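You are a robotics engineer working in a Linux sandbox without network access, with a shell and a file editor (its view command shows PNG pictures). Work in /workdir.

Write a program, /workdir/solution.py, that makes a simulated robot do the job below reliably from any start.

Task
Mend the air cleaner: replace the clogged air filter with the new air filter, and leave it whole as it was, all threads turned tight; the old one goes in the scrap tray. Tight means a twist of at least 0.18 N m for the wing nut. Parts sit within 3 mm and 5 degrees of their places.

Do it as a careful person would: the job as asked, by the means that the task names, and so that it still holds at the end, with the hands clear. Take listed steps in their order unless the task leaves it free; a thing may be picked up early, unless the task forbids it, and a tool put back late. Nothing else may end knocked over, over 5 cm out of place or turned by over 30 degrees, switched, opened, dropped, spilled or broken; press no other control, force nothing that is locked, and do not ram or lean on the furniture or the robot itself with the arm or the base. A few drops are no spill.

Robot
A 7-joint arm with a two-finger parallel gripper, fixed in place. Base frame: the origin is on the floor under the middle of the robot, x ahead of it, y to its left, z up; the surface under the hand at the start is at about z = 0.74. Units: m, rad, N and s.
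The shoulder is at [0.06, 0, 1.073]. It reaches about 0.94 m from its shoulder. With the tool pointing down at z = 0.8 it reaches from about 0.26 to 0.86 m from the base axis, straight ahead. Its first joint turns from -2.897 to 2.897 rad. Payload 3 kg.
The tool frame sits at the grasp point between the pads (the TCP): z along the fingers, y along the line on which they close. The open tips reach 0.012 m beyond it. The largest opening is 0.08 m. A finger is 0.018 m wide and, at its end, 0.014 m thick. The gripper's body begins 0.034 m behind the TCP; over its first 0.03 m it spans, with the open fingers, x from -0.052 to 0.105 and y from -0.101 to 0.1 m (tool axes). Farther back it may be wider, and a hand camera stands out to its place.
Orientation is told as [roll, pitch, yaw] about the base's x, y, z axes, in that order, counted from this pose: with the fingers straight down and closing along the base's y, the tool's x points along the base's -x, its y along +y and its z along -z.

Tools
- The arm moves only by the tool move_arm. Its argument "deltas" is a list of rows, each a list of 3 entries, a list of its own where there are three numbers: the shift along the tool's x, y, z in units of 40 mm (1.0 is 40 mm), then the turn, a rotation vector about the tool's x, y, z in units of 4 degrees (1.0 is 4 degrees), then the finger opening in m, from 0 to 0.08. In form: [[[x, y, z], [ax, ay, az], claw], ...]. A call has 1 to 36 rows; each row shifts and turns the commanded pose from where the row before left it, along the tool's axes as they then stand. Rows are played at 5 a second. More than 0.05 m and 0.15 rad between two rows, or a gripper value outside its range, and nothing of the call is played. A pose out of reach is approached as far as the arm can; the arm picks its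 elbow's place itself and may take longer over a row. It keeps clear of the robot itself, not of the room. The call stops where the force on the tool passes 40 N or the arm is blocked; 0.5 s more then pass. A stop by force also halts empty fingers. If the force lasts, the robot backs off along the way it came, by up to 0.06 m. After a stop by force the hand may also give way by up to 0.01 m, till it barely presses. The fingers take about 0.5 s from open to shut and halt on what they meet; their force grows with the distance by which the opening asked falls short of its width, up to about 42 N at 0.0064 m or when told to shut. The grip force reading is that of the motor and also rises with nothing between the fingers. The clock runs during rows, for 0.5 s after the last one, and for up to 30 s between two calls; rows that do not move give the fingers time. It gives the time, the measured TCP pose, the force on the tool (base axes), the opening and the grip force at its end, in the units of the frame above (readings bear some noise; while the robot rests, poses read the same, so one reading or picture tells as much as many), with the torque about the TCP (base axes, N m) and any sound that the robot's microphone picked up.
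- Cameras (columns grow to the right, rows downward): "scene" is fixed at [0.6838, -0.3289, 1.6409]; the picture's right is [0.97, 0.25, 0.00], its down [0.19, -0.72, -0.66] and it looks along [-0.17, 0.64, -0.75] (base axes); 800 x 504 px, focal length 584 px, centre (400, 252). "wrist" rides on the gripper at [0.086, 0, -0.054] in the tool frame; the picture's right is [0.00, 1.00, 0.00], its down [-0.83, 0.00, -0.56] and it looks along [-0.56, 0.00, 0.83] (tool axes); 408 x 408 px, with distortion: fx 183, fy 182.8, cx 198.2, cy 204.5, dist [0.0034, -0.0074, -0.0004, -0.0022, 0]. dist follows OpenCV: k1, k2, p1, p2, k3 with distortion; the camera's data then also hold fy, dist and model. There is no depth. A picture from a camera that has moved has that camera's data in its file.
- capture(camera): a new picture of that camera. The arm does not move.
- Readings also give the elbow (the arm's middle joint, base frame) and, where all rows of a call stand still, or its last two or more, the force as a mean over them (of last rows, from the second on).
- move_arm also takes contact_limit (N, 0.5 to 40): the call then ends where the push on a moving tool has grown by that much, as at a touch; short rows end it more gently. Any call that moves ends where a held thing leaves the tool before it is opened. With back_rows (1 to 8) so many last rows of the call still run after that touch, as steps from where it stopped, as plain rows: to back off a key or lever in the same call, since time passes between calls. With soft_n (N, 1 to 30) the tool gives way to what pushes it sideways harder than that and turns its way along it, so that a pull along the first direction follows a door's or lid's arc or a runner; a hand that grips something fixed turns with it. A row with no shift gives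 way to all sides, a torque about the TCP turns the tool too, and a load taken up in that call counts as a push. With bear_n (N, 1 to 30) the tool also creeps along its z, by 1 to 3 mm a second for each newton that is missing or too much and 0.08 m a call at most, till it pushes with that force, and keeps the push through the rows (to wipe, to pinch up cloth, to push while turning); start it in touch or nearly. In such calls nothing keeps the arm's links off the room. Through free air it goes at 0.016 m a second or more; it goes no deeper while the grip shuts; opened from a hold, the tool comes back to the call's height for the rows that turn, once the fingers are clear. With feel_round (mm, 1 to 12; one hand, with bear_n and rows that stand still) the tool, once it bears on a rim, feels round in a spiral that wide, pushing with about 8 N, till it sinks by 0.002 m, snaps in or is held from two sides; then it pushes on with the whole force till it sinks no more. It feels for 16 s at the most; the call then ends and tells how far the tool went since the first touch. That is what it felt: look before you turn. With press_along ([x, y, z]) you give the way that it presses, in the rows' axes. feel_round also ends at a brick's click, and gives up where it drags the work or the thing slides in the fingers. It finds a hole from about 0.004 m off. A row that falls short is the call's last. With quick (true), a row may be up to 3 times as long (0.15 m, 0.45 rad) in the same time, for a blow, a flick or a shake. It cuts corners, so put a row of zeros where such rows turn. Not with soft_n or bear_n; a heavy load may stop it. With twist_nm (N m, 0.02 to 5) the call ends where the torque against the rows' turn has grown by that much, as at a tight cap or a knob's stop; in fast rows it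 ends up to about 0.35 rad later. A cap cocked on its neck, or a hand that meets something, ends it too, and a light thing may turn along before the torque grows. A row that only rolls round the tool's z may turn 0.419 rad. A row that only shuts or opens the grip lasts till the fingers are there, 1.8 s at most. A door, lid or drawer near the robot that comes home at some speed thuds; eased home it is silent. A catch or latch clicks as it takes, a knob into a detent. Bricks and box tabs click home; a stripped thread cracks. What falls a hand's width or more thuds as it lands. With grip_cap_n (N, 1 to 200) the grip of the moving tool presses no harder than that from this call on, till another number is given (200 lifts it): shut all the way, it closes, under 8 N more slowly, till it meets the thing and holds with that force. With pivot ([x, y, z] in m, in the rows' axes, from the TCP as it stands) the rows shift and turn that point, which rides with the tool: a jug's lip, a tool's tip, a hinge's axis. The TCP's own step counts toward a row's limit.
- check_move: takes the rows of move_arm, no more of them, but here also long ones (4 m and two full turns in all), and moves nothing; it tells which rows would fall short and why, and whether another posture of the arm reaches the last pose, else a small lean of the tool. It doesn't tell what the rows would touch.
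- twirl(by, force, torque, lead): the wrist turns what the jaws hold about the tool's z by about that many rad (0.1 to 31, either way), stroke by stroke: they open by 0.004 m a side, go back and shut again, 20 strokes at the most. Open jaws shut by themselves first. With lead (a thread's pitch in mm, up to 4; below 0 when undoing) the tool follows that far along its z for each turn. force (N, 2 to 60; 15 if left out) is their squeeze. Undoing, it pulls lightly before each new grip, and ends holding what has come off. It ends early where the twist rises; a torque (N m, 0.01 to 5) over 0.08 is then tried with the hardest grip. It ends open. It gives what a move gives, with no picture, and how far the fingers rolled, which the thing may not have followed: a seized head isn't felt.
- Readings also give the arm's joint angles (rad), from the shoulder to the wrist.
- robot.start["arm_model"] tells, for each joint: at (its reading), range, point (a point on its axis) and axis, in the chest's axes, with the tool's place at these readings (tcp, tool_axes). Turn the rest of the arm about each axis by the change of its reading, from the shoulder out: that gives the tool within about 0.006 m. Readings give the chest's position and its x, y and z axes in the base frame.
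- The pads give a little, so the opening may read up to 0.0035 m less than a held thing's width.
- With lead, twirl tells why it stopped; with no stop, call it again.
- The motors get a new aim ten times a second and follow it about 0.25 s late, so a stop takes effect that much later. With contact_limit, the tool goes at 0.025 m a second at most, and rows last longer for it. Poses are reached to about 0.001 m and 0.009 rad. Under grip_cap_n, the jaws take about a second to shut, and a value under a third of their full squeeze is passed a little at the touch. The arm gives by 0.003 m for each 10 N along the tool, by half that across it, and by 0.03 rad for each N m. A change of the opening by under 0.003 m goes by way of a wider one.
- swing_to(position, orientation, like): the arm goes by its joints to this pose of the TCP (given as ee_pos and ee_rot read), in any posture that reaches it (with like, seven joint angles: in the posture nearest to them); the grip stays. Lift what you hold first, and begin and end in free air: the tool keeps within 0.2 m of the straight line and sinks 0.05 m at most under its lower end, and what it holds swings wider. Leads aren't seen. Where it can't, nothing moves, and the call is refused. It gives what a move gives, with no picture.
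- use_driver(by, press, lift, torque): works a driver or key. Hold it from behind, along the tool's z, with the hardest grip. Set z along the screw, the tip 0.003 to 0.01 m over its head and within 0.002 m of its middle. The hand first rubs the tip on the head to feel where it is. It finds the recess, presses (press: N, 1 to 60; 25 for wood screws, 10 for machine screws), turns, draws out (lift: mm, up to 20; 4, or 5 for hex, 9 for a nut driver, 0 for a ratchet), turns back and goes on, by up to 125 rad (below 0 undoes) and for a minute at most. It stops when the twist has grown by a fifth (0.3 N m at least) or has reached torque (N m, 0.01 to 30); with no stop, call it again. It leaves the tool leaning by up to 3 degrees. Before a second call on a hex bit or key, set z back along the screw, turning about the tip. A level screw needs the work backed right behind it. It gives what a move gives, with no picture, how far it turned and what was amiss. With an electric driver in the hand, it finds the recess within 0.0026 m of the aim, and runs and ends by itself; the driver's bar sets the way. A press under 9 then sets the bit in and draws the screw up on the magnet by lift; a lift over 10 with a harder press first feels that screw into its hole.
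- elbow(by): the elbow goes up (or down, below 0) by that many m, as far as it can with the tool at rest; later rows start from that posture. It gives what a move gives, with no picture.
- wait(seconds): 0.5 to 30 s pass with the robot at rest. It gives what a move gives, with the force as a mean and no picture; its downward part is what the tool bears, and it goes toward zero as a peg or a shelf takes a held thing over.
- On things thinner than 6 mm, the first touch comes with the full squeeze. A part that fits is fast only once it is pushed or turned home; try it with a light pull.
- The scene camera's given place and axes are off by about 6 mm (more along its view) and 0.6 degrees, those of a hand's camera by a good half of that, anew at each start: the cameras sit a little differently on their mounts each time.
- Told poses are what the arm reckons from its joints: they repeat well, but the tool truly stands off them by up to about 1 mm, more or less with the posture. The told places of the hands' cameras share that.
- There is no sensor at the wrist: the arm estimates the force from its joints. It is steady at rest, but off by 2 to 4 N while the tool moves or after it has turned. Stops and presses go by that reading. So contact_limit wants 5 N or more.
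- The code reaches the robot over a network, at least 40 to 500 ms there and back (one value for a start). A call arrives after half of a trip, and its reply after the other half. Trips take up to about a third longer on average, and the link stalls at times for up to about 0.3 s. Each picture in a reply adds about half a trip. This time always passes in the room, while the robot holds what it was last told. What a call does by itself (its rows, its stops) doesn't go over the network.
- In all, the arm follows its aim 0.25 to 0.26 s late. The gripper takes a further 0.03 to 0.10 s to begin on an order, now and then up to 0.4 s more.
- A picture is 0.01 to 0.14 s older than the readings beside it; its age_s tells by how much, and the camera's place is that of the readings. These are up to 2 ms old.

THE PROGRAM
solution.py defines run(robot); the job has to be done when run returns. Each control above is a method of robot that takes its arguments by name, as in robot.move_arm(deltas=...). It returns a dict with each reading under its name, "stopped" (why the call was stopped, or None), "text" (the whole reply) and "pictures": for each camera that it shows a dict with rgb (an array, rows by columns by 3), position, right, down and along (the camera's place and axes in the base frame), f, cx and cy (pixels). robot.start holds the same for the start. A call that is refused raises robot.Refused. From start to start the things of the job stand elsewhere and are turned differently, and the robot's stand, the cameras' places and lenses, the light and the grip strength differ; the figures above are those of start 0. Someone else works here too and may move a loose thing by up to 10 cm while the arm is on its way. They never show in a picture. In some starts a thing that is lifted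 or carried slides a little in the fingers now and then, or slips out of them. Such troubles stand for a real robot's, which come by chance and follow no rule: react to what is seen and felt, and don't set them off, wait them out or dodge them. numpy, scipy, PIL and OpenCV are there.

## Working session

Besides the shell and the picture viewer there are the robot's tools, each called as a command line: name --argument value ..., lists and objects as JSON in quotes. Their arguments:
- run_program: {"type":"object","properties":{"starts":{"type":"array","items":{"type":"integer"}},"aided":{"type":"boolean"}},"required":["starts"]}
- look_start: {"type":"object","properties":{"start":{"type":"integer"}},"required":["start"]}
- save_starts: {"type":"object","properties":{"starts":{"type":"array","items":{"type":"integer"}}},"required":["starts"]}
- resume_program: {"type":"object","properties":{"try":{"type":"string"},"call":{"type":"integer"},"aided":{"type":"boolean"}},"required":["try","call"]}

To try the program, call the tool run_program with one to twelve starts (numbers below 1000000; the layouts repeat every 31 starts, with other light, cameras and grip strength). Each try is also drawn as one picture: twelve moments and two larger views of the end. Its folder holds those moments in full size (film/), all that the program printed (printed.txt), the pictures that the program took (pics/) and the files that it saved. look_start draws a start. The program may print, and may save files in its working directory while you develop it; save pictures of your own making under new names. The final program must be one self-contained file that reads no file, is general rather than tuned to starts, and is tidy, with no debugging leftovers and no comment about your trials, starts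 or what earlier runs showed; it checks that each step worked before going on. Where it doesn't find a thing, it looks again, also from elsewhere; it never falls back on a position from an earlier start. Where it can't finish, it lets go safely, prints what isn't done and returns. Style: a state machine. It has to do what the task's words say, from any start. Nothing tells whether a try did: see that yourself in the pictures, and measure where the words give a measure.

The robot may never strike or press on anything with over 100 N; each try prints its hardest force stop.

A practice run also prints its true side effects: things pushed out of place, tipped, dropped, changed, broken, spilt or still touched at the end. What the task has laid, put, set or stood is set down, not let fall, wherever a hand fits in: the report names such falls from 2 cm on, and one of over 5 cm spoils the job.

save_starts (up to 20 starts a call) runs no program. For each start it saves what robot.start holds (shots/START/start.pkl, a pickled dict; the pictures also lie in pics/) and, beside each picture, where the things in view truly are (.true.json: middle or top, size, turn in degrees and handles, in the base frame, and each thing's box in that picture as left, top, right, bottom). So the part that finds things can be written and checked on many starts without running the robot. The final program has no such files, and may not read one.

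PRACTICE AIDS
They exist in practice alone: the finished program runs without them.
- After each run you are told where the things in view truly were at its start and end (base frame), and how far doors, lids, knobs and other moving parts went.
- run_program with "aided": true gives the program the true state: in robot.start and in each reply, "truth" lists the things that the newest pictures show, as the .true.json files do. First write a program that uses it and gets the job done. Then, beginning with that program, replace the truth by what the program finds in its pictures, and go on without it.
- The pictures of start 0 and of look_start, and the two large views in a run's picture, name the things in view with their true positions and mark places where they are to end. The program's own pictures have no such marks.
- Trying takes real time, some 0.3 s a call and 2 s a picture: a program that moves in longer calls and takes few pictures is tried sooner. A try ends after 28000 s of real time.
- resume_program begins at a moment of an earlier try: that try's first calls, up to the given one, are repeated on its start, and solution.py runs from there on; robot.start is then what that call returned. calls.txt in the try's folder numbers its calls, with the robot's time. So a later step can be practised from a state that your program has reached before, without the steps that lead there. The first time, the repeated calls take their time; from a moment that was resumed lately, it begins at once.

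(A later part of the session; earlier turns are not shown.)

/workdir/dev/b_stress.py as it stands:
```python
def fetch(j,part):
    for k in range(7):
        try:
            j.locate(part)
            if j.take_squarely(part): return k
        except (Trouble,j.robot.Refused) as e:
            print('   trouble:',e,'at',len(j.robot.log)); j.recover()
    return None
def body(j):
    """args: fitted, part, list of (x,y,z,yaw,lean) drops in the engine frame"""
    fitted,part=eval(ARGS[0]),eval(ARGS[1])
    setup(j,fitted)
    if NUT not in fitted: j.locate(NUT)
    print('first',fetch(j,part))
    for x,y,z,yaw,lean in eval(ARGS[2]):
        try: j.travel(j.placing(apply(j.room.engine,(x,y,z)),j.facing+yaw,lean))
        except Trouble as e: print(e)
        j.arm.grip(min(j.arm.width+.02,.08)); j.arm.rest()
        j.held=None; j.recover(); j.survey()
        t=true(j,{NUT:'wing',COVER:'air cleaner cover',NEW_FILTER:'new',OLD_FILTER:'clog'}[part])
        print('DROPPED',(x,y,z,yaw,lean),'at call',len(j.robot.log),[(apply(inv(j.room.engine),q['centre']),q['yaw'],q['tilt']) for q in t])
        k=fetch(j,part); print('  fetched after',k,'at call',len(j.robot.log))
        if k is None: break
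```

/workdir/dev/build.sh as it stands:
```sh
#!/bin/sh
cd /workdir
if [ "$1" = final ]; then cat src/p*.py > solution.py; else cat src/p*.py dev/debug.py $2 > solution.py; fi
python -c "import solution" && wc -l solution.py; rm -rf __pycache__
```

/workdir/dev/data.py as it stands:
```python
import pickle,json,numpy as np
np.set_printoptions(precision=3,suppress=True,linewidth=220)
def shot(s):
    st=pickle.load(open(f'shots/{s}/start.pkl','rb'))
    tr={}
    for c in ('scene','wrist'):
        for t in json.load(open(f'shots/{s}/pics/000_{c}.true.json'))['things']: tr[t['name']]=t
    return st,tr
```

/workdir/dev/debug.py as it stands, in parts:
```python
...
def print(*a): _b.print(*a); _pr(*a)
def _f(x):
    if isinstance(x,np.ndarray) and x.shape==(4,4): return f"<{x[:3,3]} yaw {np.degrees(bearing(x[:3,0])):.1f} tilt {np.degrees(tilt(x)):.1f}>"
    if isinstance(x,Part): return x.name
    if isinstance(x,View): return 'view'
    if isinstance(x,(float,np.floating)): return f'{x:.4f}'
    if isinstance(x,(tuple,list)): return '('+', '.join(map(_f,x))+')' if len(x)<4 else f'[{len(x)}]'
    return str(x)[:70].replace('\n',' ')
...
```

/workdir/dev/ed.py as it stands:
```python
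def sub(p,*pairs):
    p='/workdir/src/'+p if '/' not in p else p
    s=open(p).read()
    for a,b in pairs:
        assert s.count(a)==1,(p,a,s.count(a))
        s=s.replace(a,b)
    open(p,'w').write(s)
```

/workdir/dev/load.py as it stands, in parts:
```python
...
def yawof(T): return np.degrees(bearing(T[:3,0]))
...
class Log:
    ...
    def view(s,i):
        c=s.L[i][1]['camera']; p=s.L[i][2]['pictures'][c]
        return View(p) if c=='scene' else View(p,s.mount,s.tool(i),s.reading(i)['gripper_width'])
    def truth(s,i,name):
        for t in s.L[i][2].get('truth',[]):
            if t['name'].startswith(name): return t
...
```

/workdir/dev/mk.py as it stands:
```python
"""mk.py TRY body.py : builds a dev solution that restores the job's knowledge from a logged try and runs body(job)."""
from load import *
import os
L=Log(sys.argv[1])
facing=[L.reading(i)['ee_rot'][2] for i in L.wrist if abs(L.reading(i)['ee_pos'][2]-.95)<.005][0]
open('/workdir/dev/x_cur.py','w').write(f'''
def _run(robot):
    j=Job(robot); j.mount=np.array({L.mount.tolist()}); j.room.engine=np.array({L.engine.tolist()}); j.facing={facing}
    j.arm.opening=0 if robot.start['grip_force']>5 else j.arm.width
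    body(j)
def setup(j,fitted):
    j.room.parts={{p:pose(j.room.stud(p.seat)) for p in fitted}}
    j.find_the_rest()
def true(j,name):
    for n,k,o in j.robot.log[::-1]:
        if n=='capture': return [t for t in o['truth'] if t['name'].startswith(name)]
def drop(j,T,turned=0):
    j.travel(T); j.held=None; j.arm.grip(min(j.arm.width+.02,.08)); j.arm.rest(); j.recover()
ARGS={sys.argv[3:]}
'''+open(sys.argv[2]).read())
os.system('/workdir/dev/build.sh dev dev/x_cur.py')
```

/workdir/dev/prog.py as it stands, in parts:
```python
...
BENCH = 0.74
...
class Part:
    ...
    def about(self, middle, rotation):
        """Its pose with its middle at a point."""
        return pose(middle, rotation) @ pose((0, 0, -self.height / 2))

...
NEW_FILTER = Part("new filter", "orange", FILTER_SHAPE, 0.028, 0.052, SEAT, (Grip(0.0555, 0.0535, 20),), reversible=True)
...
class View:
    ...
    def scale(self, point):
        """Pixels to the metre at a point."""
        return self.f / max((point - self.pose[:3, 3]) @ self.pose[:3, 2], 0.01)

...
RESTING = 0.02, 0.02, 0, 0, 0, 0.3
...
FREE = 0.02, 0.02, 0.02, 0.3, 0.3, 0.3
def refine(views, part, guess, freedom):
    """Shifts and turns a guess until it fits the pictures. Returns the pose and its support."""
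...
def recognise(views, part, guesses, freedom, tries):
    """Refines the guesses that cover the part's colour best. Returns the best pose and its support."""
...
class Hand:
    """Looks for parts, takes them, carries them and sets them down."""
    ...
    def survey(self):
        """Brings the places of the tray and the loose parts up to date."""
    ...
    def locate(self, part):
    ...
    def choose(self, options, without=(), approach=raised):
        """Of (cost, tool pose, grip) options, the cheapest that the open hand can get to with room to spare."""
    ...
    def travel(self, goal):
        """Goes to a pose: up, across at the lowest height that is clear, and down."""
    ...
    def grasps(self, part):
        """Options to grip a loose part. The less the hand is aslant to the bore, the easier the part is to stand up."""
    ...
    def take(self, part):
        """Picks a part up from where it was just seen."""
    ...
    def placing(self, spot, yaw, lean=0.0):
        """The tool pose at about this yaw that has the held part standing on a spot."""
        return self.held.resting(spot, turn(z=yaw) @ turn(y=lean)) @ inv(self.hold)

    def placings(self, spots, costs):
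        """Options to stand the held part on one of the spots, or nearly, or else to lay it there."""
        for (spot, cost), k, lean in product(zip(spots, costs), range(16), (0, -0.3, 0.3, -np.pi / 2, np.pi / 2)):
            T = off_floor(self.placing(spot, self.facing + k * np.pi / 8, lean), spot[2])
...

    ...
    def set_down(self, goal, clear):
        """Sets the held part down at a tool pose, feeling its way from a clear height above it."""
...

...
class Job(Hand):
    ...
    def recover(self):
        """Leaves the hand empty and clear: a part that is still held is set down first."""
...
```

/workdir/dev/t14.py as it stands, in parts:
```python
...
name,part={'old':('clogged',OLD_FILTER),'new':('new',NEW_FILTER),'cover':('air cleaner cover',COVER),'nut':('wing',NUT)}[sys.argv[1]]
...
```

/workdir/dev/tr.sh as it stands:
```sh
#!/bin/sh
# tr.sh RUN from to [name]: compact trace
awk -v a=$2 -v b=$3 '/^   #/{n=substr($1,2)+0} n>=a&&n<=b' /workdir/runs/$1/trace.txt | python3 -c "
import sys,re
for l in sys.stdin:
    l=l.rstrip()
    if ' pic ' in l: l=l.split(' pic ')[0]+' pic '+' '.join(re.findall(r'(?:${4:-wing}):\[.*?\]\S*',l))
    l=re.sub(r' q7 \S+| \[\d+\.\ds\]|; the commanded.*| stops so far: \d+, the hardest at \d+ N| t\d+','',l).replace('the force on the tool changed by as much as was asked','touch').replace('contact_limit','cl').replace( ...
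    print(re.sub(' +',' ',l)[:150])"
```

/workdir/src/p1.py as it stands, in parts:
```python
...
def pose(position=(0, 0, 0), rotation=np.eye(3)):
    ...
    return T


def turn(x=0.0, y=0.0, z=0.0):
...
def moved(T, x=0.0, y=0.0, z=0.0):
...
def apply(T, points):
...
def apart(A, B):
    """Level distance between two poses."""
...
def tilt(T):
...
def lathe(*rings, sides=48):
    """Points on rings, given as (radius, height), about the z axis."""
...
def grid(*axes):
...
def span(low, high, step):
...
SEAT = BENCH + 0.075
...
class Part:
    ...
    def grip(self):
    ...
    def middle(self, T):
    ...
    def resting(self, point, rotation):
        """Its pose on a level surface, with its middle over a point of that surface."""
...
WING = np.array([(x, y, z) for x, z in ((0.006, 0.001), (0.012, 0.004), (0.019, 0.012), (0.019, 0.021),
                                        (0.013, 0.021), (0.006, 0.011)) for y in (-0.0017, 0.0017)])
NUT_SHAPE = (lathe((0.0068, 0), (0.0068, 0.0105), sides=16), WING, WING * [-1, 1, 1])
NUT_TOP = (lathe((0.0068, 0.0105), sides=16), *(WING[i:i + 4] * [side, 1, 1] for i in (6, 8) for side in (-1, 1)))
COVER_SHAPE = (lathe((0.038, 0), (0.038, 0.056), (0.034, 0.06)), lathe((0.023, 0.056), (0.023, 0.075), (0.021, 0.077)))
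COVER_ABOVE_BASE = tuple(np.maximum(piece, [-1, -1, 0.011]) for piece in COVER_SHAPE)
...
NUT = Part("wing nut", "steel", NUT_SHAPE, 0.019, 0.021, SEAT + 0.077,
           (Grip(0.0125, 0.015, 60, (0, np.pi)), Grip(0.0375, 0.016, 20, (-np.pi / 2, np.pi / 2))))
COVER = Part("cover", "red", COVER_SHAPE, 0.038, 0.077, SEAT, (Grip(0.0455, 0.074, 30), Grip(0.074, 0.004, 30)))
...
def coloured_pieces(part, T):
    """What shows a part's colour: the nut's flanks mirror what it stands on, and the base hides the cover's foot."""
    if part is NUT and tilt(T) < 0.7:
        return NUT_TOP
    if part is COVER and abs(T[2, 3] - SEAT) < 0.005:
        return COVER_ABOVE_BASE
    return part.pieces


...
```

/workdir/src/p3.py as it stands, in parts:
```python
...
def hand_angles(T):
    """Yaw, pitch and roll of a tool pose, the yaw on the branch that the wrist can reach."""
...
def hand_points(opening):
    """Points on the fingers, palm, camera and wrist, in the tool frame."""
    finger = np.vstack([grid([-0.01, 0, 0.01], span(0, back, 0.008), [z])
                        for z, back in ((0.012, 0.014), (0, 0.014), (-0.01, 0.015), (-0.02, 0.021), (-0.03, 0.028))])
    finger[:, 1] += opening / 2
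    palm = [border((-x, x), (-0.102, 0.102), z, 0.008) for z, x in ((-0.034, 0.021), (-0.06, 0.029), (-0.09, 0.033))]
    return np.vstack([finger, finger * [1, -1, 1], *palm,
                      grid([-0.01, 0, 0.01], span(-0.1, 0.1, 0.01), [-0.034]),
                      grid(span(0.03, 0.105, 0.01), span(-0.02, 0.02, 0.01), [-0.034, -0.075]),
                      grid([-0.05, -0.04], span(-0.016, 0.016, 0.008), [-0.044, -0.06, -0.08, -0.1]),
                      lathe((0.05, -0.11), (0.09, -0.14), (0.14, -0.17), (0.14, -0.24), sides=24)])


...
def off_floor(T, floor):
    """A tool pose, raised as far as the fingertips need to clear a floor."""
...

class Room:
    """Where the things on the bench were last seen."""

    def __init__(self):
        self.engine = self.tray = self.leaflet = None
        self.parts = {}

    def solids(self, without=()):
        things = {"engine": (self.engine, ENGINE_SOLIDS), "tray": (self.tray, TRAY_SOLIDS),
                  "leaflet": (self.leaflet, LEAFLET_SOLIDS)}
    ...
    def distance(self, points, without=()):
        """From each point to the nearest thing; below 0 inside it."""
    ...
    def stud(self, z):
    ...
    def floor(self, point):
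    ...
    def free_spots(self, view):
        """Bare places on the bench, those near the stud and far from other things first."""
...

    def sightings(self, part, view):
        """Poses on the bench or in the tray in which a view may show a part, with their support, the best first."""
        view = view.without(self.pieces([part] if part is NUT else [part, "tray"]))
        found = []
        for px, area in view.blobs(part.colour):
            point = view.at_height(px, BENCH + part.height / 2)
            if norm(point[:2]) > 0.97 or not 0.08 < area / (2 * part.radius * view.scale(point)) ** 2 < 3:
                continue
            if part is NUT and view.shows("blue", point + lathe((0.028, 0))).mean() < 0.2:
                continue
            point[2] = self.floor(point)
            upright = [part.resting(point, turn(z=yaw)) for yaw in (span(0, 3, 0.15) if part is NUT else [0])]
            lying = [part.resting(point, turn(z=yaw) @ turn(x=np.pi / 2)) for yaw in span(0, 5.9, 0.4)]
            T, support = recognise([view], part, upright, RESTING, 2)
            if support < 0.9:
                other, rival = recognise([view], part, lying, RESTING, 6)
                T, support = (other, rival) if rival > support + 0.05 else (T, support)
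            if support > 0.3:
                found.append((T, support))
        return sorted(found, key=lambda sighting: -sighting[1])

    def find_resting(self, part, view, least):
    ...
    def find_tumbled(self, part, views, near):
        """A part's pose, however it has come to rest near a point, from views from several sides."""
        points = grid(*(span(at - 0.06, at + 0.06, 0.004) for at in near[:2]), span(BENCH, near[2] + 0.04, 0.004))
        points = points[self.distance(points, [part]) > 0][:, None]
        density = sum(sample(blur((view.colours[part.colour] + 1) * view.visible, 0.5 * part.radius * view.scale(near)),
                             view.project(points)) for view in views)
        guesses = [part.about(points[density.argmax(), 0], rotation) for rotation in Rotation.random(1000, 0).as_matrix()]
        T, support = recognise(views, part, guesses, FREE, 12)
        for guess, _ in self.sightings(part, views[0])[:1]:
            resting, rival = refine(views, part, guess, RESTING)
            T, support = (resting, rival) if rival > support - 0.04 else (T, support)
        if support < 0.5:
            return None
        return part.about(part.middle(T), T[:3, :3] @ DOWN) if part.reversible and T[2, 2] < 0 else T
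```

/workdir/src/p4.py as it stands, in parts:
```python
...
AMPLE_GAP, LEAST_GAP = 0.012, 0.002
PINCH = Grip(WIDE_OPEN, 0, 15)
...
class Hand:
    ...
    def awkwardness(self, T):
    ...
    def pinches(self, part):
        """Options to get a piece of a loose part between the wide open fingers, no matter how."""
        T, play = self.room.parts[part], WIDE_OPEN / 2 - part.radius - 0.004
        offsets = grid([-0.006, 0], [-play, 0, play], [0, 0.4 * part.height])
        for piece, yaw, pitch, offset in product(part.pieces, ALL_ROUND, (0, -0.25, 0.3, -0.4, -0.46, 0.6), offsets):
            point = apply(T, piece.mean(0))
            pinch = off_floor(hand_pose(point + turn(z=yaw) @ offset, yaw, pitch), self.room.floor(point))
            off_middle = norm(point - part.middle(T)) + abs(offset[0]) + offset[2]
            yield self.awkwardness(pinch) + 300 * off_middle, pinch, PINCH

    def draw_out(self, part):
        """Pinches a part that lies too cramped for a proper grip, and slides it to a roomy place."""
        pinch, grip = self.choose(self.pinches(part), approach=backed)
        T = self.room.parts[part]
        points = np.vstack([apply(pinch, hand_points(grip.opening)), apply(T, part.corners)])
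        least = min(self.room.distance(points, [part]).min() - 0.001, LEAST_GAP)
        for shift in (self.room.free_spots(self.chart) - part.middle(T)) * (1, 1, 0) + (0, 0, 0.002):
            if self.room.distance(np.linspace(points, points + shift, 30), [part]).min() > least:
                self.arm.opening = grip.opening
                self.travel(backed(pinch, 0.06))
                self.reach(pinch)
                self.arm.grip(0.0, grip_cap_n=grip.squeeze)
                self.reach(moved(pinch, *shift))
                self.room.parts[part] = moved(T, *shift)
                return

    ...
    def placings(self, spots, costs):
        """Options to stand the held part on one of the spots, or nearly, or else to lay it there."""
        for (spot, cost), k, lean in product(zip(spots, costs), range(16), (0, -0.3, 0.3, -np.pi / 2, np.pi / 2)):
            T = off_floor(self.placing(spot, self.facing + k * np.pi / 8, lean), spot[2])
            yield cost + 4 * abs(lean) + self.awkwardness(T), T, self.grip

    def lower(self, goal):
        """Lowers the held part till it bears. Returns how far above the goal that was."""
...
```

```bash
cd /workdir/dev && cat > e33.py <<'E'
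from ed import sub
sub('p1.py',
('''NUT_TOP = (lathe((0.0068, 0.0105), sides=16), *(WING[i:i + 4] * [side, 1, 1] for i in (6, 8) for side in (-1, 1)))
''','''NUT_TOP = (lathe((0.0068, 0.0105), sides=16), *(wing[i:i + 4] for wing in NUT_SHAPE[1:] for i in (6, 8)))
NUT_UNDERSIDE = (lathe((0.0068, 0), sides=16), *(wing[i:i + 4] for wing in NUT_SHAPE[1:] for i in (0, 2)))
'''),
('''    if part is NUT and tilt(T) < 0.7:
        return NUT_TOP
''','''    if part is NUT and abs(T[2, 2]) > 0.76:
        return NUT_TOP if T[2, 2] > 0 else NUT_UNDERSIDE
'''))
sub('p3.py',
('''class Room:
''','''WORK_AREA = 0.48   # loose parts are looked for this far round the stud


class Room:
'''),
('''            if norm(point[:2]) > 0.97 or not 0.08 < area / (2 * part.radius * view.scale(point)) ** 2 < 3:
                continue
''','''            size = area / (2 * part.radius * view.scale(point)) ** 2
            if norm(point[:2]) > 0.97 or apart(pose(point), self.engine) > WORK_AREA or not 0.08 < size < 3:
                continue
'''),
('''            upright = [part.resting(point, turn(z=yaw)) for yaw in (span(0, 3, 0.15) if part is NUT else [0])]
            lying = [part.resting(point, turn(z=yaw) @ turn(x=np.pi / 2)) for yaw in span(0, 5.9, 0.4)]
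            T, support = recognise([view], part, upright, RESTING, 2)
            if support < 0.9:
                other, rival = recognise([view], part, lying, RESTING, 6)
                T, support = (other, rival) if rival > support + 0.05 else (T, support)
''','''            yaws = span(0, 3, 0.15) if part is NUT else [0]
            T, support = None, 0.0
            for lean, yaws, tries in ((0, yaws, 2), (np.pi / 2, span(0, 5.9, 0.4), 6), (np.pi, yaws, 2)):
                guesses = [part.resting(point, turn(z=yaw) @ turn(x=lean)) for yaw in yaws]
                other, rival = recognise([view], part, guesses, RESTING, tries)
                T, support = (other, rival) if rival > support + 0.05 else (T, support)
'''))
sub('p4.py',
('''            yield self.awkwardness(pinch) + 300 * off_middle, pinch, PINCH
''','''            if self.room.distance(apply(pinch, swept), [part]).min() > LEAST_GAP:
                yield self.awkwardness(pinch) + 300 * off_middle, pinch, PINCH
'''),
('''        for piece, yaw, pitch, offset in product(''','''        swept = grid([-0.01, 0, 0.01], span(-0.04, 0.04, 0.005), [0.012])
        for piece, yaw, pitch, offset in product('''),
('''        for shift in (self.room.free_spots(self.chart) - part.middle(T)) * (1, 1, 0) + (0, 0, 0.002):
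''','''        for spot in self.room.free_spots(self.chart):
            place = part.resting(spot, T[:3, :3])
            shift = np.append((place - T)[:2, 3], 0.002)
'''),
('''                self.room.parts[part] = moved(T, *shift)
''','''                self.lower(place @ inv(T) @ pinch)
                self.arm.grip(grip.opening)
                self.room.parts[part] = place
'''),
('''        for (spot, cost), k, lean in product(zip(spots, costs), range(16), (0, -0.3, 0.3, -np.pi / 2, np.pi / 2)):
''','''        for (spot, cost), k, lean in product(zip(spots, costs), range(16), (0, -0.3, 0.3, -1.57, 1.57, -1.95, 1.95)):
'''))
E
python e33.py; cat > t22.py <<'E'
from load import *
L=Log('028_start29:025_start29'); R=Room(); R.engine=L.engine; R.parts={COVER:pose(R.stud(SEAT))}
def f(T): return None if T is None else (NUT.middle(T),round(yawof(T)),round(np.degrees(tilt(T))))
for i in (67,69,71,73,75,7,9,20,35,37,53):
    t=L.truth(i,'wing'); v=L.view(i)
    print(i,t['centre'],t['yaw'],t['tilt'],[(f(T),round(s,2)) for T,s in R.sightings(NUT,v)[:2]])
print(f(R.find_tumbled(NUT,[L.view(i) for i in (69,71,73)],np.array([0.5152,0.1903,0.7505]))))
E
export OMP_NUM_THREADS=1; python t22.py; cat t14.py
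```

```text
67 [0.513, 0.185, 0.75] -127.0 180 [((array([0.513, 0.185, 0.751]), 49, 180), np.float64(0.69)), ((array([0.411, 0.285, 0.75 ]), 135, 0), np.float64(0.37))]
69 [0.513, 0.185, 0.75] -127.0 180 [((array([0.512, 0.185, 0.751]), 54, 180), np.float64(0.9))]
71 [0.513, 0.185, 0.75] -127.0 180 [((array([0.512, 0.184, 0.751]), 46, 180), np.float64(0.82))]
73 [0.513, 0.185, 0.75] -127.0 180 [((array([0.512, 0.184, 0.751]), 56, 180), np.float64(0.85)), ((array([0.323, 0.306, 0.751]), 148, 180), np.float64(0.52))]
75 [0.513, 0.185, 0.75] -127.0 180 [((array([0.513, 0.185, 0.751]), 50, 180), np.float64(0.83)), ((array([0.403, 0.266, 0.747]), -45, 90), np.float64(0.51))]
7 [0.568, 0.307, 0.75] 134.0 0 [((array([0.57 , 0.309, 0.75 ]), 133, 0), np.float64(0.95))]
9 [0.568, 0.307, 0.75] 134.0 0 [((array([0.568, 0.309, 0.75 ]), 135, 0), np.float64(0.98))]
20 [0.484, 0.406, 0.75] 166.0 0 [((array([0.484, 0.407, 0.75 ]), 166, 0), np.float64(1.0))]
35 [0.495, 0.146, 0.746] -31.0 90 [((array([0.497, 0.149, 0.747]), -31, 90), np.float64(1.0)), ((array([0.401, 0.29 , 0.747]), 123, 90), np.float64(0.41))]
37 [0.495, 0.146, 0.746] -31.0 90 [((array([0.495, 0.145, 0.747]), -34, 90), np.float64(1.0))]
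53 [0.484, 0.423, 0.75] -1.0 0 [((array([0.484, 0.423, 0.75 ]), 178, 0), np.float64(1.0))]
(array([0.512, 0.184, 0.751]), 53, 180)
from load import *
np.set_printoptions(precision=1,suppress=True)
D=pickle.load(open('views.pkl','rb')); ims=[]
name,part={'old':('clogged',OLD_FILTER),'new':('new',NEW_FILTER),'cover':('air cleaner cover',COVER),'nut':('wing',NUT)}[sys.argv[1]]
for r,d in D.items():
    R=Room(); R.engine,R.tray=d['engine'],d['tray']; out=[]; seen=set()
    for i,p,tl,w,gf,tr in d['pics']:
        t=[t for t in tr if t['name'].startswith(name) and t['centre'][2]<.79]
        if not t or gf>5: continue
        t=t[0]; dz=tl[2,3]-t['centre'][2]; dd=norm(tl[:2,3]-t['centre'][:2])
        kind='far' if tl[2,3]>1.09 else 'near' if .04<dd<.075 and dz<.2 else None
        if not kind or kind in seen: continue
        seen.add(kind); v=View(p,d['mount'],tl,w); S=R.sightings(part,v)
        out.append(kind+' '+' '.join(f"{s:.2f}{(part.middle(T)-t['centre'])[:2]*1000}{'L' if tilt(T)>1 else ''}" for T,s in S[:2]))
        if not S or S[0][1]<(.88 if kind=='near' else .55):
            c=np.array(t['centre']); ims+=[crop(v,c,2.3*part.radius,200,text=f'{r} {i}'),crop(v,c,2.3*part.radius,200,part.colour,[(part,S[0][0] if S else None)])]
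    print(r,*out,sep=' | ')
if ims: tile(ims,8)
print(len(ims))
```

```bash
cd /workdir/dev && cat > e34.py <<'E'
from ed import sub
sub('p3.py',
('''            yaws = span(0, 3, 0.15) if part is NUT else [0]
            T, support = None, 0.0
            for lean, yaws, tries in ((0, yaws, 2), (np.pi / 2, span(0, 5.9, 0.4), 6), (np.pi, yaws, 2)):
                guesses = [part.resting(point, turn(z=yaw) @ turn(x=lean)) for yaw in yaws]
                other, rival = recognise([view], part, guesses, RESTING, tries)
                T, support = (other, rival) if rival > support + 0.05 else (T, support)
''','''            T, support = None, 0.0
            for lean, yaws, tries in STANCES_OF_NUT if part is NUT else STANCES:
                if support < 0.9:
                    guesses = [part.resting(point, turn(z=yaw) @ turn(x=lean)) for yaw in yaws]
                    other, rival = recognise([view], part, guesses, RESTING, tries)
                    T, support = (other, rival) if rival > support + 0.05 else (T, support)
'''),
('''round the stud
''','''round the stud
# The ways in which a part may rest, the likeliest first: its lean, the yaws to guess, and how many guesses to refine.
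LYING = np.pi / 2, span(0, 5.9, 0.4), 6
STANCES = (0, [0], 1), LYING
STANCES_OF_NUT = (0, span(0, 3, 0.15), 2), LYING, (np.pi, span(0, 3, 0.15), 2)
'''))
E
python e34.py; export OMP_NUM_THREADS=1; sed -i "s/{'L' if tilt(T)>1 else ''}/{'U' if tilt(T)>2 else 'L' if tilt(T)>1 else ''}/" t14.py; python t14.py nut; python mk.py 025_start29 b_stress.py '[NEW_FILTER,COVER]' NUT '[(-0.005,-0.012,0.18,1.5,0),(0.02,-0.03,0.18,1.3,0),(-0.02,-0.03,0.18,1.3,0),(-0.03,-0.035,0.18,1.0,0),(0.004,-0.02,0.18,1.5,0)]'
```

```text
010_start1 | near 1.00[ 0.4 -0.3] 0.32[-134.5  -47.2] | far 0.90[1.1 1.6] 0.37[-149.1  -50.7]L
010_start10 | near 0.92[-1.7  0.6] | far 0.75[0.5 0.9]U 0.38[-47.2 140.3]
010_start2 | near 0.74[1.3 1.4]U | far 0.55[ 3.1 -3.4] 0.35[-71.1 -87.5]L
010_start20 | near 0.97[ 0.5 -0.3] 0.72[  6. 225.]U | far 0.68[1.9 1.1] 0.41[ 53.7 -37.5]
010_start21 | near 1.00[-0.4 -1.5] | far 0.55[-1.   0.8]
010_start23 | near 1.00[-0.4  0.2] 0.31[-7.3 68.9]U | far 0.82[ 0.6 -2. ] 0.33[-1.  72.4]L
010_start4 | far 0.68[-0.6  1.2] 0.33[-150.5 -205. ]
010_start5 | near 0.97[0.1 0.6] | far 0.78[-2.2  1.4] 0.35[-290.6 -128.8]L
010_start6 | near 1.00[-0.5 -0.1] 0.38[-137.9   67.8] | far 1.00[-0.2  0.7] 0.33[-147.6   67.3]L
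010_start7 | far 0.61[ 3.3 -1.5] 0.34[-136.5   70.7]L
010_start8 | near 0.88[-1.9 -1.2] 0.32[-147.9  -53.7] | far 0.64[-0.7  0.1] 0.42[-148.4  -53.1]L
010_start9 | near 1.00[-0.1  0.5] 0.48[-135.5  -47.1] | far 0.97[ 0.4 -0.8] 0.47[-138.9  -53.1]
012_start10 | near 0.92[-0.5  1.1] 0.38[-55.6 147.2] | far 0.61[2.1 1.2] 0.38[-48.7 151.7]L
012_start21 | near 1.00[-0.4 -0.9] | far 0.79[0.9 0.7] 0.34[-306.5   94.4]L
012_start4 | near 0.98[-1.1 -0.7] | far 0.75[0.3 1.8] 0.35[ -99.5 -226.8]L
012_start5 | near 0.98[0.2 0.3] | far 0.76[-1.5  1.8] 0.38[-291. -111.]L
024_start11 | near 0.77[0.7 1.6]U 0.31[-144.9   68.1] | far 0.54[-1.6 -0.6] 0.40[-143.8   69.2]L
024_start12 | near 0.98[-0.5 -0.1] | far 0.68[-1.4  1.1]
024_start13 | near 1.00[-0.4  0.4] 0.31[-135.6  -54.3] | far 0.92[1.1 3.3] 0.45[-140.6  -46.3]
024_start14 | near 1.00[0.7 0.4] 0.72[198.2 408.6]U | far 0.97[ 0.4 -0.1] 0.35[-149.3  -51.4]L
024_start15 | near 1.00[-0.3  0.9] | far 1.00[-0.1  1.4] 0.31[-144.9   62.1]
024_start16 | near 0.92[ 0.2 -0.5] | far 0.46[-0.   2.1]
024_start17 | near 1.00[-0.2  0.6] 0.56[129.4 122.5]L | far 0.84[2.7 3.7] 0.33[-142.6   69.3]L
024_start18 | near 0.98[ 0.1 -0.5] | far 0.92[-0.6  0.3] 0.35[-71.8 -53.3]L
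024_start19 | near 0.94[ 0.3 -0.5] 0.45[228.8 424.5]U | far 0.82[-0.1  2.7] 0.32[-139.1  -49.5]
024_start22 | near 0.82[-1.8  1.2] | far 0.68[1.5 4.7]
024_start24 | near 0.88[-0.9  0.7] | far 0.50[-2.4  1. ] 0.31[  15.9 -113.9]L
024_start25 | near 0.98[ 0.5 -1.5] | far 0.97[ 1.7 -1.8]
12
1484 solution.py
```

resume_program --try "028_start29" --call 437 --aided true

```text
start 29: the program ran to its end; ended at 1052 s after 75 calls; force stops 0; side effects: none; picture: runs/029_start29/film.png
truly, at the start (base frame, m): new air filter middle [0.48, 0.531, 0.766], turned 31.0 degrees; air cleaner cover middle [0.612, 0.347, 0.853], turned -45.0 degrees; wing nut middle [0.612, 0.347, 0.902], turned -45.0 degrees; scrap top [0.813, 0.181, 0.744], turned -45.0 degrees
truly, at the end (base frame, m): air cleaner cover middle [0.612, 0.349, 0.854], turned -45.0 degrees; wing nut middle [0.616, 0.308, 0.746], turned -38.0 degrees; clogged air filter middle [0.816, 0.178, 0.77], turned -39.0 degrees; scrap top [0.813, 0.181, 0.744], turned -45.0 degrees; scrap tray middle [0.813, 0.181, 0.756], turned -45.0 degrees
   trouble: there is no room for the hand at 26
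   trouble: there is no room for the hand at 34
   trouble: there is no room for the hand at 42
   trouble: there is no room for the hand at 50
   trouble: there is no room for the hand at 58
   trouble: there is no room for the hand at 66
   trouble: there is no room for the hand at 74
first None
CRASH aw,lean))
                  ~~~~~~~~~^^^^^^^^^^^^^^^^^^^^^^^^^^^^^^^^^^^^^^^^^^^^^^^^
  File "solution.py", line 1000, in placing
    return self.held.resting(spot, turn(z=yaw) @ turn(y=lean)) @ inv(self.hold)
           ^^^^^^^^^^^^^^^^^
AttributeError: 'NoneType' object has no attribute 'resting'
```

```bash
cd /workdir/dev && cat > e35.py <<'E'
from ed import sub
sub('p3.py',
('''            point[2] = self.floor(point)
            T, support = None, 0.0
            for lean, yaws, tries in STANCES_OF_NUT if part is NUT else STANCES:
                if support < 0.9:
                    guesses = [part.resting(point, turn(z=yaw) @ turn(x=lean)) for yaw in yaws]
                    other, rival = recognise([view], part, guesses, RESTING, tries)
                    T, support = (other, rival) if rival > support + 0.05 else (T, support)
            if support > 0.3:
                found.append((T, support))
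        return sorted(found, key=lambda sighting: -sighting[1])
''','''            found.append(self.best_stance(part, [view], point))
        return sorted((sighting for sighting in found if sighting[1] > 0.3), key=lambda sighting: -sighting[1])
'''),
('''    def sightings(self, part, view):''','''    def best_stance(self, part, views, point):
        """The pose on the floor under a point that suits the views best, and its support."""
        point = np.append(point[:2], self.floor(point))
        T, support = None, 0.0
        for lean, yaws, tries in STANCES_OF_NUT if part is NUT else STANCES:
            if support < 0.9:
                guesses = [part.resting(point, turn(z=yaw) @ turn(x=lean)) for yaw in yaws]
                other, rival = recognise(views, part, guesses, RESTING, tries)
                T, support = (other, rival) if rival > support + 0.05 else (T, support)
        return T, support

    def sightings(self, part, view):'''),
('''        guesses = [part.about(points[density.argmax(), 0], rotation) for rotation in Rotation.random(1000, 0).as_matrix()]
        T, support = recognise(views, part, guesses, FREE, 12)
        for guess, _ in self.sightings(part, views[0])[:1]:
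            resting, rival = refine(views, part, guess, RESTING)
''','''        middle = points[density.argmax(), 0]
        guesses = [part.about(middle, rotation) for rotation in Rotation.random(1000, 0).as_matrix()]
        T, support = recognise(views, part, guesses, FREE, 12)
        for guess, _ in self.sightings(part, views[0])[:1]:
            resting, rival = self.best_stance(part, views, part.middle(guess))
'''))
E
python e35.py; python t22.py | tail -1; cat > b_flip.py <<'E'
def body(j):
    setup(j,[NEW_FILTER,COVER]); j.locate(NUT); j.take(NUT)
    P=apply(j.room.engine,(0.03,-0.15,0))
    G=j.placing(P+(0,0,.028),j.facing+1.2,1.15); j.travel(G); j.arm.grip(.05); j.held=None; j.recover()
    j.room.parts[NUT]=pose(P); T=j.locate(NUT); print('lying',_f(T))
    opts=[(tilt(inv(g)@T),g,gr) for c,g,gr in j.grasps(NUT) if gr is NUT.grips[1] and hand_angles(g)[1]<0]
    j.grasps=lambda p:opts; j.take(NUT); del j.grasps
    o=[(j.awkwardness(G),G,j.grip) for k in range(16) for l in (2.85,-2.85) for G in [off_floor(j.placing(P+(0,0,.004),k*np.pi/8,l),BENCH)]]
    j.set_down(j.choose(o)[0],.02); j.survey(); print(true(j,'wing'))
    print('first',fetch(j,NUT))
    loop(j,NUT,eval(ARGS[0]))
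E
python - <<'E'
s=open('b_stress.py').read()
s=s.replace("    for x,y,z,yaw,lean in eval(ARGS[2]):","    loop(j,part,eval(ARGS[2]))\ndef loop(j,part,drops):\n    for x,y,z,yaw,lean in drops:\n        if not j.held: break")
open('b_stress.py','w').write(s)
open('b_flip.py','w').write(s+open('b_flip.py').read()) if 0 else None
t=open('b_flip.py').read(); open('b_flip.py','w').write(s+t)
E
python mk.py 012_start10 b_flip.py '[(-0.005,-0.012,0.18,1.5,0),(0.02,-0.03,0.18,1.3,0),(-0.02,-0.03,0.18,1.3,0),(-0.03,-0.035,0.18,1.0,0),(0.004,-0.02,0.18,1.5,0)]'
```

```text
(array([0.512, 0.184, 0.751]), 54, 180)
1502 solution.py
```

resume_program --try "012_start10" --call 174 --aided true

```text
start 10: the program ran to its end; ended at 310 s after 15 calls; force stops 1, the hardest at 40 N; side effects: af nut is still touched; picture: runs/030_start10/film.png
truly, at the start (base frame, m): new air filter middle [0.581, -0.171, 0.766], turned 140.0 degrees; air cleaner cover middle [0.578, -0.237, 0.853], turned -90.0 degrees; wing nut middle [0.578, -0.237, 0.902], turned -90.0 degrees; scrap top [0.603, -0.497, 0.744], turned -90.0 degrees
truly, at the end (base frame, m): air cleaner cover middle [0.579, -0.237, 0.854], turned -90.0 degrees; wing nut middle [0.429, -0.268, 0.865], turned 65.0 degrees; clogged air filter middle [0.608, -0.496, 0.77], turned -90.0 degrees; scrap top [0.603, -0.497, 0.744], turned -90.0 degrees; scrap tray middle [0.603, -0.497, 0.756], turned -90.0 degrees
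CRASH    ~~~~~~~~~~~^^^^^^^^^^^^
  File "solution.py", line 593, in go
    raise Trouble(f"the arm stopped: {stopped}")
<run_path>.Trouble: the arm stopped: stopped in row 24: the force on the tool passed its limit at 40 N (the readings are from after the stop); the commanded pose is now the measured one
```

```bash
cd /workdir/dev && python - <<'E'
s=open('b_flip.py').read()
s=s.replace("G=j.placing(P+(0,0,.028),j.facing+1.2,1.15); j.travel(G)","o=[(j.awkwardness(G),G,j.grip) for k in range(16) for l in (1.15,-1.15) for G in [j.placing(P+(0,0,.028),k*np.pi/8,l)]]; G=j.choose(o)[0]; j.travel(G)")
open('b_flip.py','w').write(s)
E
./tr.sh 030_start10 13 16; python mk.py 012_start10 b_flip.py '[(-0.005,-0.012,0.18,1.5,0),(0.02,-0.03,0.18,1.3,0),(-0.02,-0.03,0.18,1.3,0),(-0.03,-0.035,0.18,1.0,0),(0.004,-0.02,0.18,1.5,0)]'
```

```text
 #13 r1 {'grip_cap_n': 60} [0.4363 -0.2774 0.7557] [-0.002 0.0 0.085] F [0.6 -0.3 0.6] Mz -0.08 w 0.0125
 #14 r2 [0.4361 -0.2774 0.7751] [-0.002 0.0 0.085] F [1.1 -0.8 -1.4] Mz -0.08 w 0.0125
 lift(wing nut 0.0200) -> None <[0.0001 0. 0.0157] yaw 180.0 tilt 180.0>
 #15 r25 [0.4299 -0.2645 0.8684] [-0.025 1.15 1.187] F [2.4 1.2 -1.1] Mz -0.15 w 0.0125 stopped in row 24: the force on the tool passed its limit at 4
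Traceback (most recent call last):
 File "solution.py" line 1445 in run
 try: _run(spy)
 ~~~~^^^^^
 File "solution.py" line 1456 in _run
 body(j)
 ~~~~^^^
 File "solution.py" line 1495 in body
 G=j.placing(P+(0,0,.028),j.facing+1.2,1.15); j.travel(G); j.arm.grip(.05); j.held=None; j.recover()
 ~~~~~~~~^^^
 File "solution.py" line 875 in travel
 self.arm.go(*leg goal)
 ~~~~~~~~~~~^^^^^^^^^^^^
 File "solution.py" line 593 in go
 raise Trouble(f"the arm stopped: {stopped}")
<run_path>.Trouble: the arm stopped: stopped in row 24: the force on the tool passed its limit at 40 N (the readings are from after the stop)

CRASH ~~~~~~~~~~~^^^^^^^^^^^^
 File "solution.py" line 593 in go
 raise Trouble(f"the arm stopped: {stopped}")
<run_path>.Trouble: the arm stopped: stopped in row 24: the force on the tool passed its limit at 40 N (the readings are from after the stop)

1502 solution.py
```

resume_program --try "012_start10" --call 174 --aided true

```text
start 10: the program ran to its end; ended at 306 s after 15 calls; force stops 0; side effects: af nut is still touched; picture: runs/031_start10/film.png
truly, at the start (base frame, m): new air filter middle [0.581, -0.171, 0.766], turned 140.0 degrees; air cleaner cover middle [0.578, -0.237, 0.853], turned -90.0 degrees; wing nut middle [0.578, -0.237, 0.902], turned -90.0 degrees; scrap top [0.603, -0.497, 0.744], turned -90.0 degrees
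truly, at the end (base frame, m): air cleaner cover middle [0.577, -0.237, 0.854], turned -90.0 degrees; wing nut middle [0.437, -0.279, 0.77], turned -3.0 degrees; clogged air filter middle [0.608, -0.496, 0.77], turned -90.0 degrees; scrap top [0.603, -0.497, 0.744], turned -90.0 degrees; scrap tray middle [0.603, -0.497, 0.756], turned -90.0 degrees
CRASH                          ~~~~~~~~^^^
  File "solution.py", line 1420, in w
    t=_time.process_time(); r=fn(*a,**k)
                              ~~^^^^^^^^
  File "solution.py", line 861, in choose
    raise Trouble("there is no room for the hand")
<run_path>.Trouble: there is no room for the hand
```

```bash
cd /workdir/dev && python - <<'E'
from ed import sub
sub('p3.py',('(0.14, -0.17), (0.14, -0.24), sides=24)','(0.14, -0.17), (0.14, -0.22), (0.14, -0.28), sides=24)'))
E
sed -i 's/(1.15,-1.15) for G in \[j.placing(P+(0,0,.028)/(1.05,-1.05) for G in [j.placing(P+(0,0,.035)/' b_flip.py; python mk.py 012_start10 b_flip.py '[(-0.005,-0.012,0.18,1.5,0),(0.02,-0.03,0.18,1.3,0),(-0.02,-0.03,0.18,1.3,0),(-0.03,-0.035,0.18,1.0,0),(0.004,-0.02,0.18,1.5,0)]'
```

```text
1502 solution.py
```

resume_program --try "012_start10" --call 174 --aided true

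```text
start 10: the program ran to its end; ended at 352 s after 30 calls; force stops 0; side effects: none; picture: runs/032_start10/film.png
truly, at the start (base frame, m): new air filter middle [0.581, -0.171, 0.766], turned 140.0 degrees; air cleaner cover middle [0.578, -0.237, 0.853], turned -90.0 degrees; wing nut middle [0.578, -0.237, 0.902], turned -90.0 degrees; scrap top [0.603, -0.497, 0.744], turned -90.0 degrees
truly, at the end (base frame, m): air cleaner cover middle [0.577, -0.237, 0.854], turned -90.0 degrees; wing nut middle [0.498, -0.117, 0.75], turned -90.0 degrees; clogged air filter middle [0.608, -0.496, 0.77], turned -90.0 degrees; scrap top [0.603, -0.497, 0.744], turned -90.0 degrees; air cleaner leaflet middle [0.816, 0.084, 0.873], turned -104.0 degrees; scrap tray middle [0.603, -0.497, 0.756], turned -90.0 degrees
lying <[ 0.4265 -0.2523  0.74  ] yaw 88.3 tilt 0.0>
CRASH ~~~~~~~~~^^^^^^^^^^^^^^^^^^^^^^^^^^^
  File "solution.py", line 1420, in w
    t=_time.process_time(); r=fn(*a,**k)
                              ~~^^^^^^^^
  File "solution.py", line 861, in choose
    raise Trouble("there is no room for the hand")
<run_path>.Trouble: there is no room for the hand
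```

View /workdir/runs/030_start10/film.png

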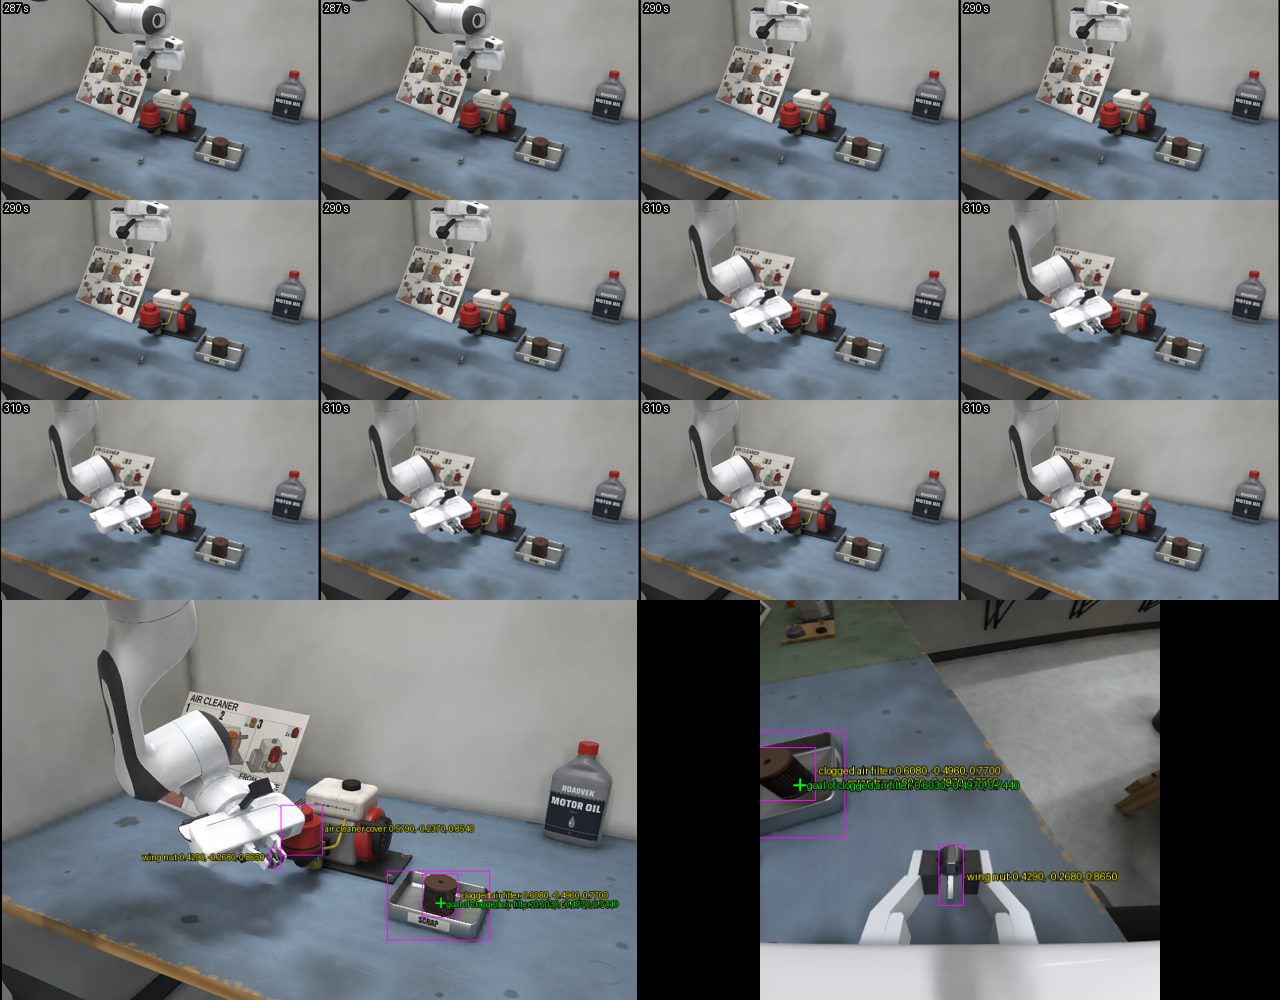

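```bash
cd /workdir/dev && cat > t23.py <<'E'
from load import *
rooms=pickle.load(open('rooms.pkl','rb'))
class Rb:
    start=dict(ee_pos=[.5,0,1.1],ee_rot=[0,0,0],gripper_width=.08)
    def check_move(s,**k): return dict(text='')
rng=np.random.default_rng(0)
for n in range(8):
    r,E,tray,leaf,P,f=rooms[rng.integers(len(rooms))]
    h=Hand(Rb()); h.facing=f; R=h.room; R.engine,R.tray,R.leaflet=E,tray,leaf; R.parts={COVER:pose(R.stud(SEAT))}
    T=R.parts[NUT]=NUT.resting(apply(E,(0.03,-.16,0)),turn(z=rng.random()*6.3)@turn(x=np.pi))
    G,g=h.choose(h.grasps(NUT),[NUT]); h.held,h.grip,h.hold=NUT,g,inv(G)@T; del R.parts[NUT]
    try:
        Q,_=h.choose(h.placings(apply(E,[(0.04,-.14,0),(-.14,-.04,0)]),[0,0]))
        print(hand_angles(G),g.width,'->',hand_angles(Q),np.degrees(tilt(Q@h.hold)),apply(Q@h.hold,NUT.corners)[:,2].min())
    except Trouble: print(hand_angles(G),'none')
E
OMP_NUM_THREADS=1 python t23.py; python mk.py 012_start10 b_stress.py '[NEW_FILTER,COVER]' NUT '[(-0.005,-0.012,0.18,1.5,0),(0.02,-0.03,0.18,1.3,0),(-0.02,-0.03,0.18,1.3,0),(-0.03,-0.035,0.18,1.0,0),(0.004,-0.02,0.18,1.5,0)]'
```

```text
[ 1.7   -0.399 -0.   ] 0.0125 -> [2.373 0.793 0.   ] 111.72677005051052 0.74
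[3.4   0.898 0.   ] 0.0125 -> [ 0.796 -0.294 -0.   ] 111.72677005051052 0.74
[-1.16   0.898 -0.   ] 0.0125 -> [ 1.183 -0.294 -0.   ] 111.72677005051052 0.74
[-0.533 -0.399 -0.   ] 0.0125 -> [-1.561  0.793  0.   ] 111.72677005051052 0.74
[ 1.454 -0.399  0.   ] 0.0125 -> [ 1.593  0.793 -0.   ] 111.72677005051052 0.74
[ 3.425  0.898 -0.   ] 0.0125 -> [ 1.576 -0.294 -0.   ] 111.72677005051052 0.74
[-1.143  0.898 -0.   ] 0.0125 -> [ 0.808 -0.294 -0.   ] 111.72677005051052 0.74
[ 0.017  0.898 -0.   ] 0.0125 -> [ 1.571 -0.294 -0.   ] 111.72677005051052 0.74
1491 solution.py
```

resume_program --try "012_start10" --call 174 --aided true

```text
start 10: the program ran to its end; ended at 887 s after 327 calls; force stops 0; side effects: none; picture: runs/033_start10/film.png
truly, at the start (base frame, m): new air filter middle [0.581, -0.171, 0.766], turned 140.0 degrees; air cleaner cover middle [0.578, -0.237, 0.853], turned -90.0 degrees; wing nut middle [0.578, -0.237, 0.902], turned -90.0 degrees; scrap top [0.603, -0.497, 0.744], turned -90.0 degrees
truly, at the end (base frame, m): wing nut middle [0.456, -0.317, 0.746], turned 90.0 degrees; clogged air filter middle [0.608, -0.496, 0.77], turned -90.0 degrees; scrap top [0.603, -0.497, 0.744], turned -90.0 degrees; scrap tray middle [0.603, -0.497, 0.756], turned -90.0 degrees
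   trouble: the wing nut is no longer where it was at 14
   trouble: the wing nut is no longer where it was at 20
   trouble: the wing nut is no longer where it was at 26
   trouble: the wing nut is no longer where it was at 32
first 4
DROPPED (-0.005, -0.012, 0.18, 1.5, 0) at call 52 [(array([-0.0049, -0.0116,  0.163 ]), 87.0, 0)]
   trouble: there is no room for the hand at 68
  fetched after 1 at call 77
DROPPED (0.02, -0.03, 0.18, 1.3, 0) at call 84 [(array([ 0.0247, -0.1147,  0.006 ]), 38.0, 90)]
  fetched after 5 at call 172
DROPPED (-0.02, -0.03, 0.18, 1.3, 0) at call 179 [(array([-0.0923, -0.1383,  0.006 ]), 179.0, 90)]
  fetched after 2 at call 217
DROPPED (-0.03, -0.035, 0.18, 1.0, 0) at call 224 [(array([-0.0693, -0.1353,  0.006 ]), -89.0, 90)]
  fetched after None at call 328
```

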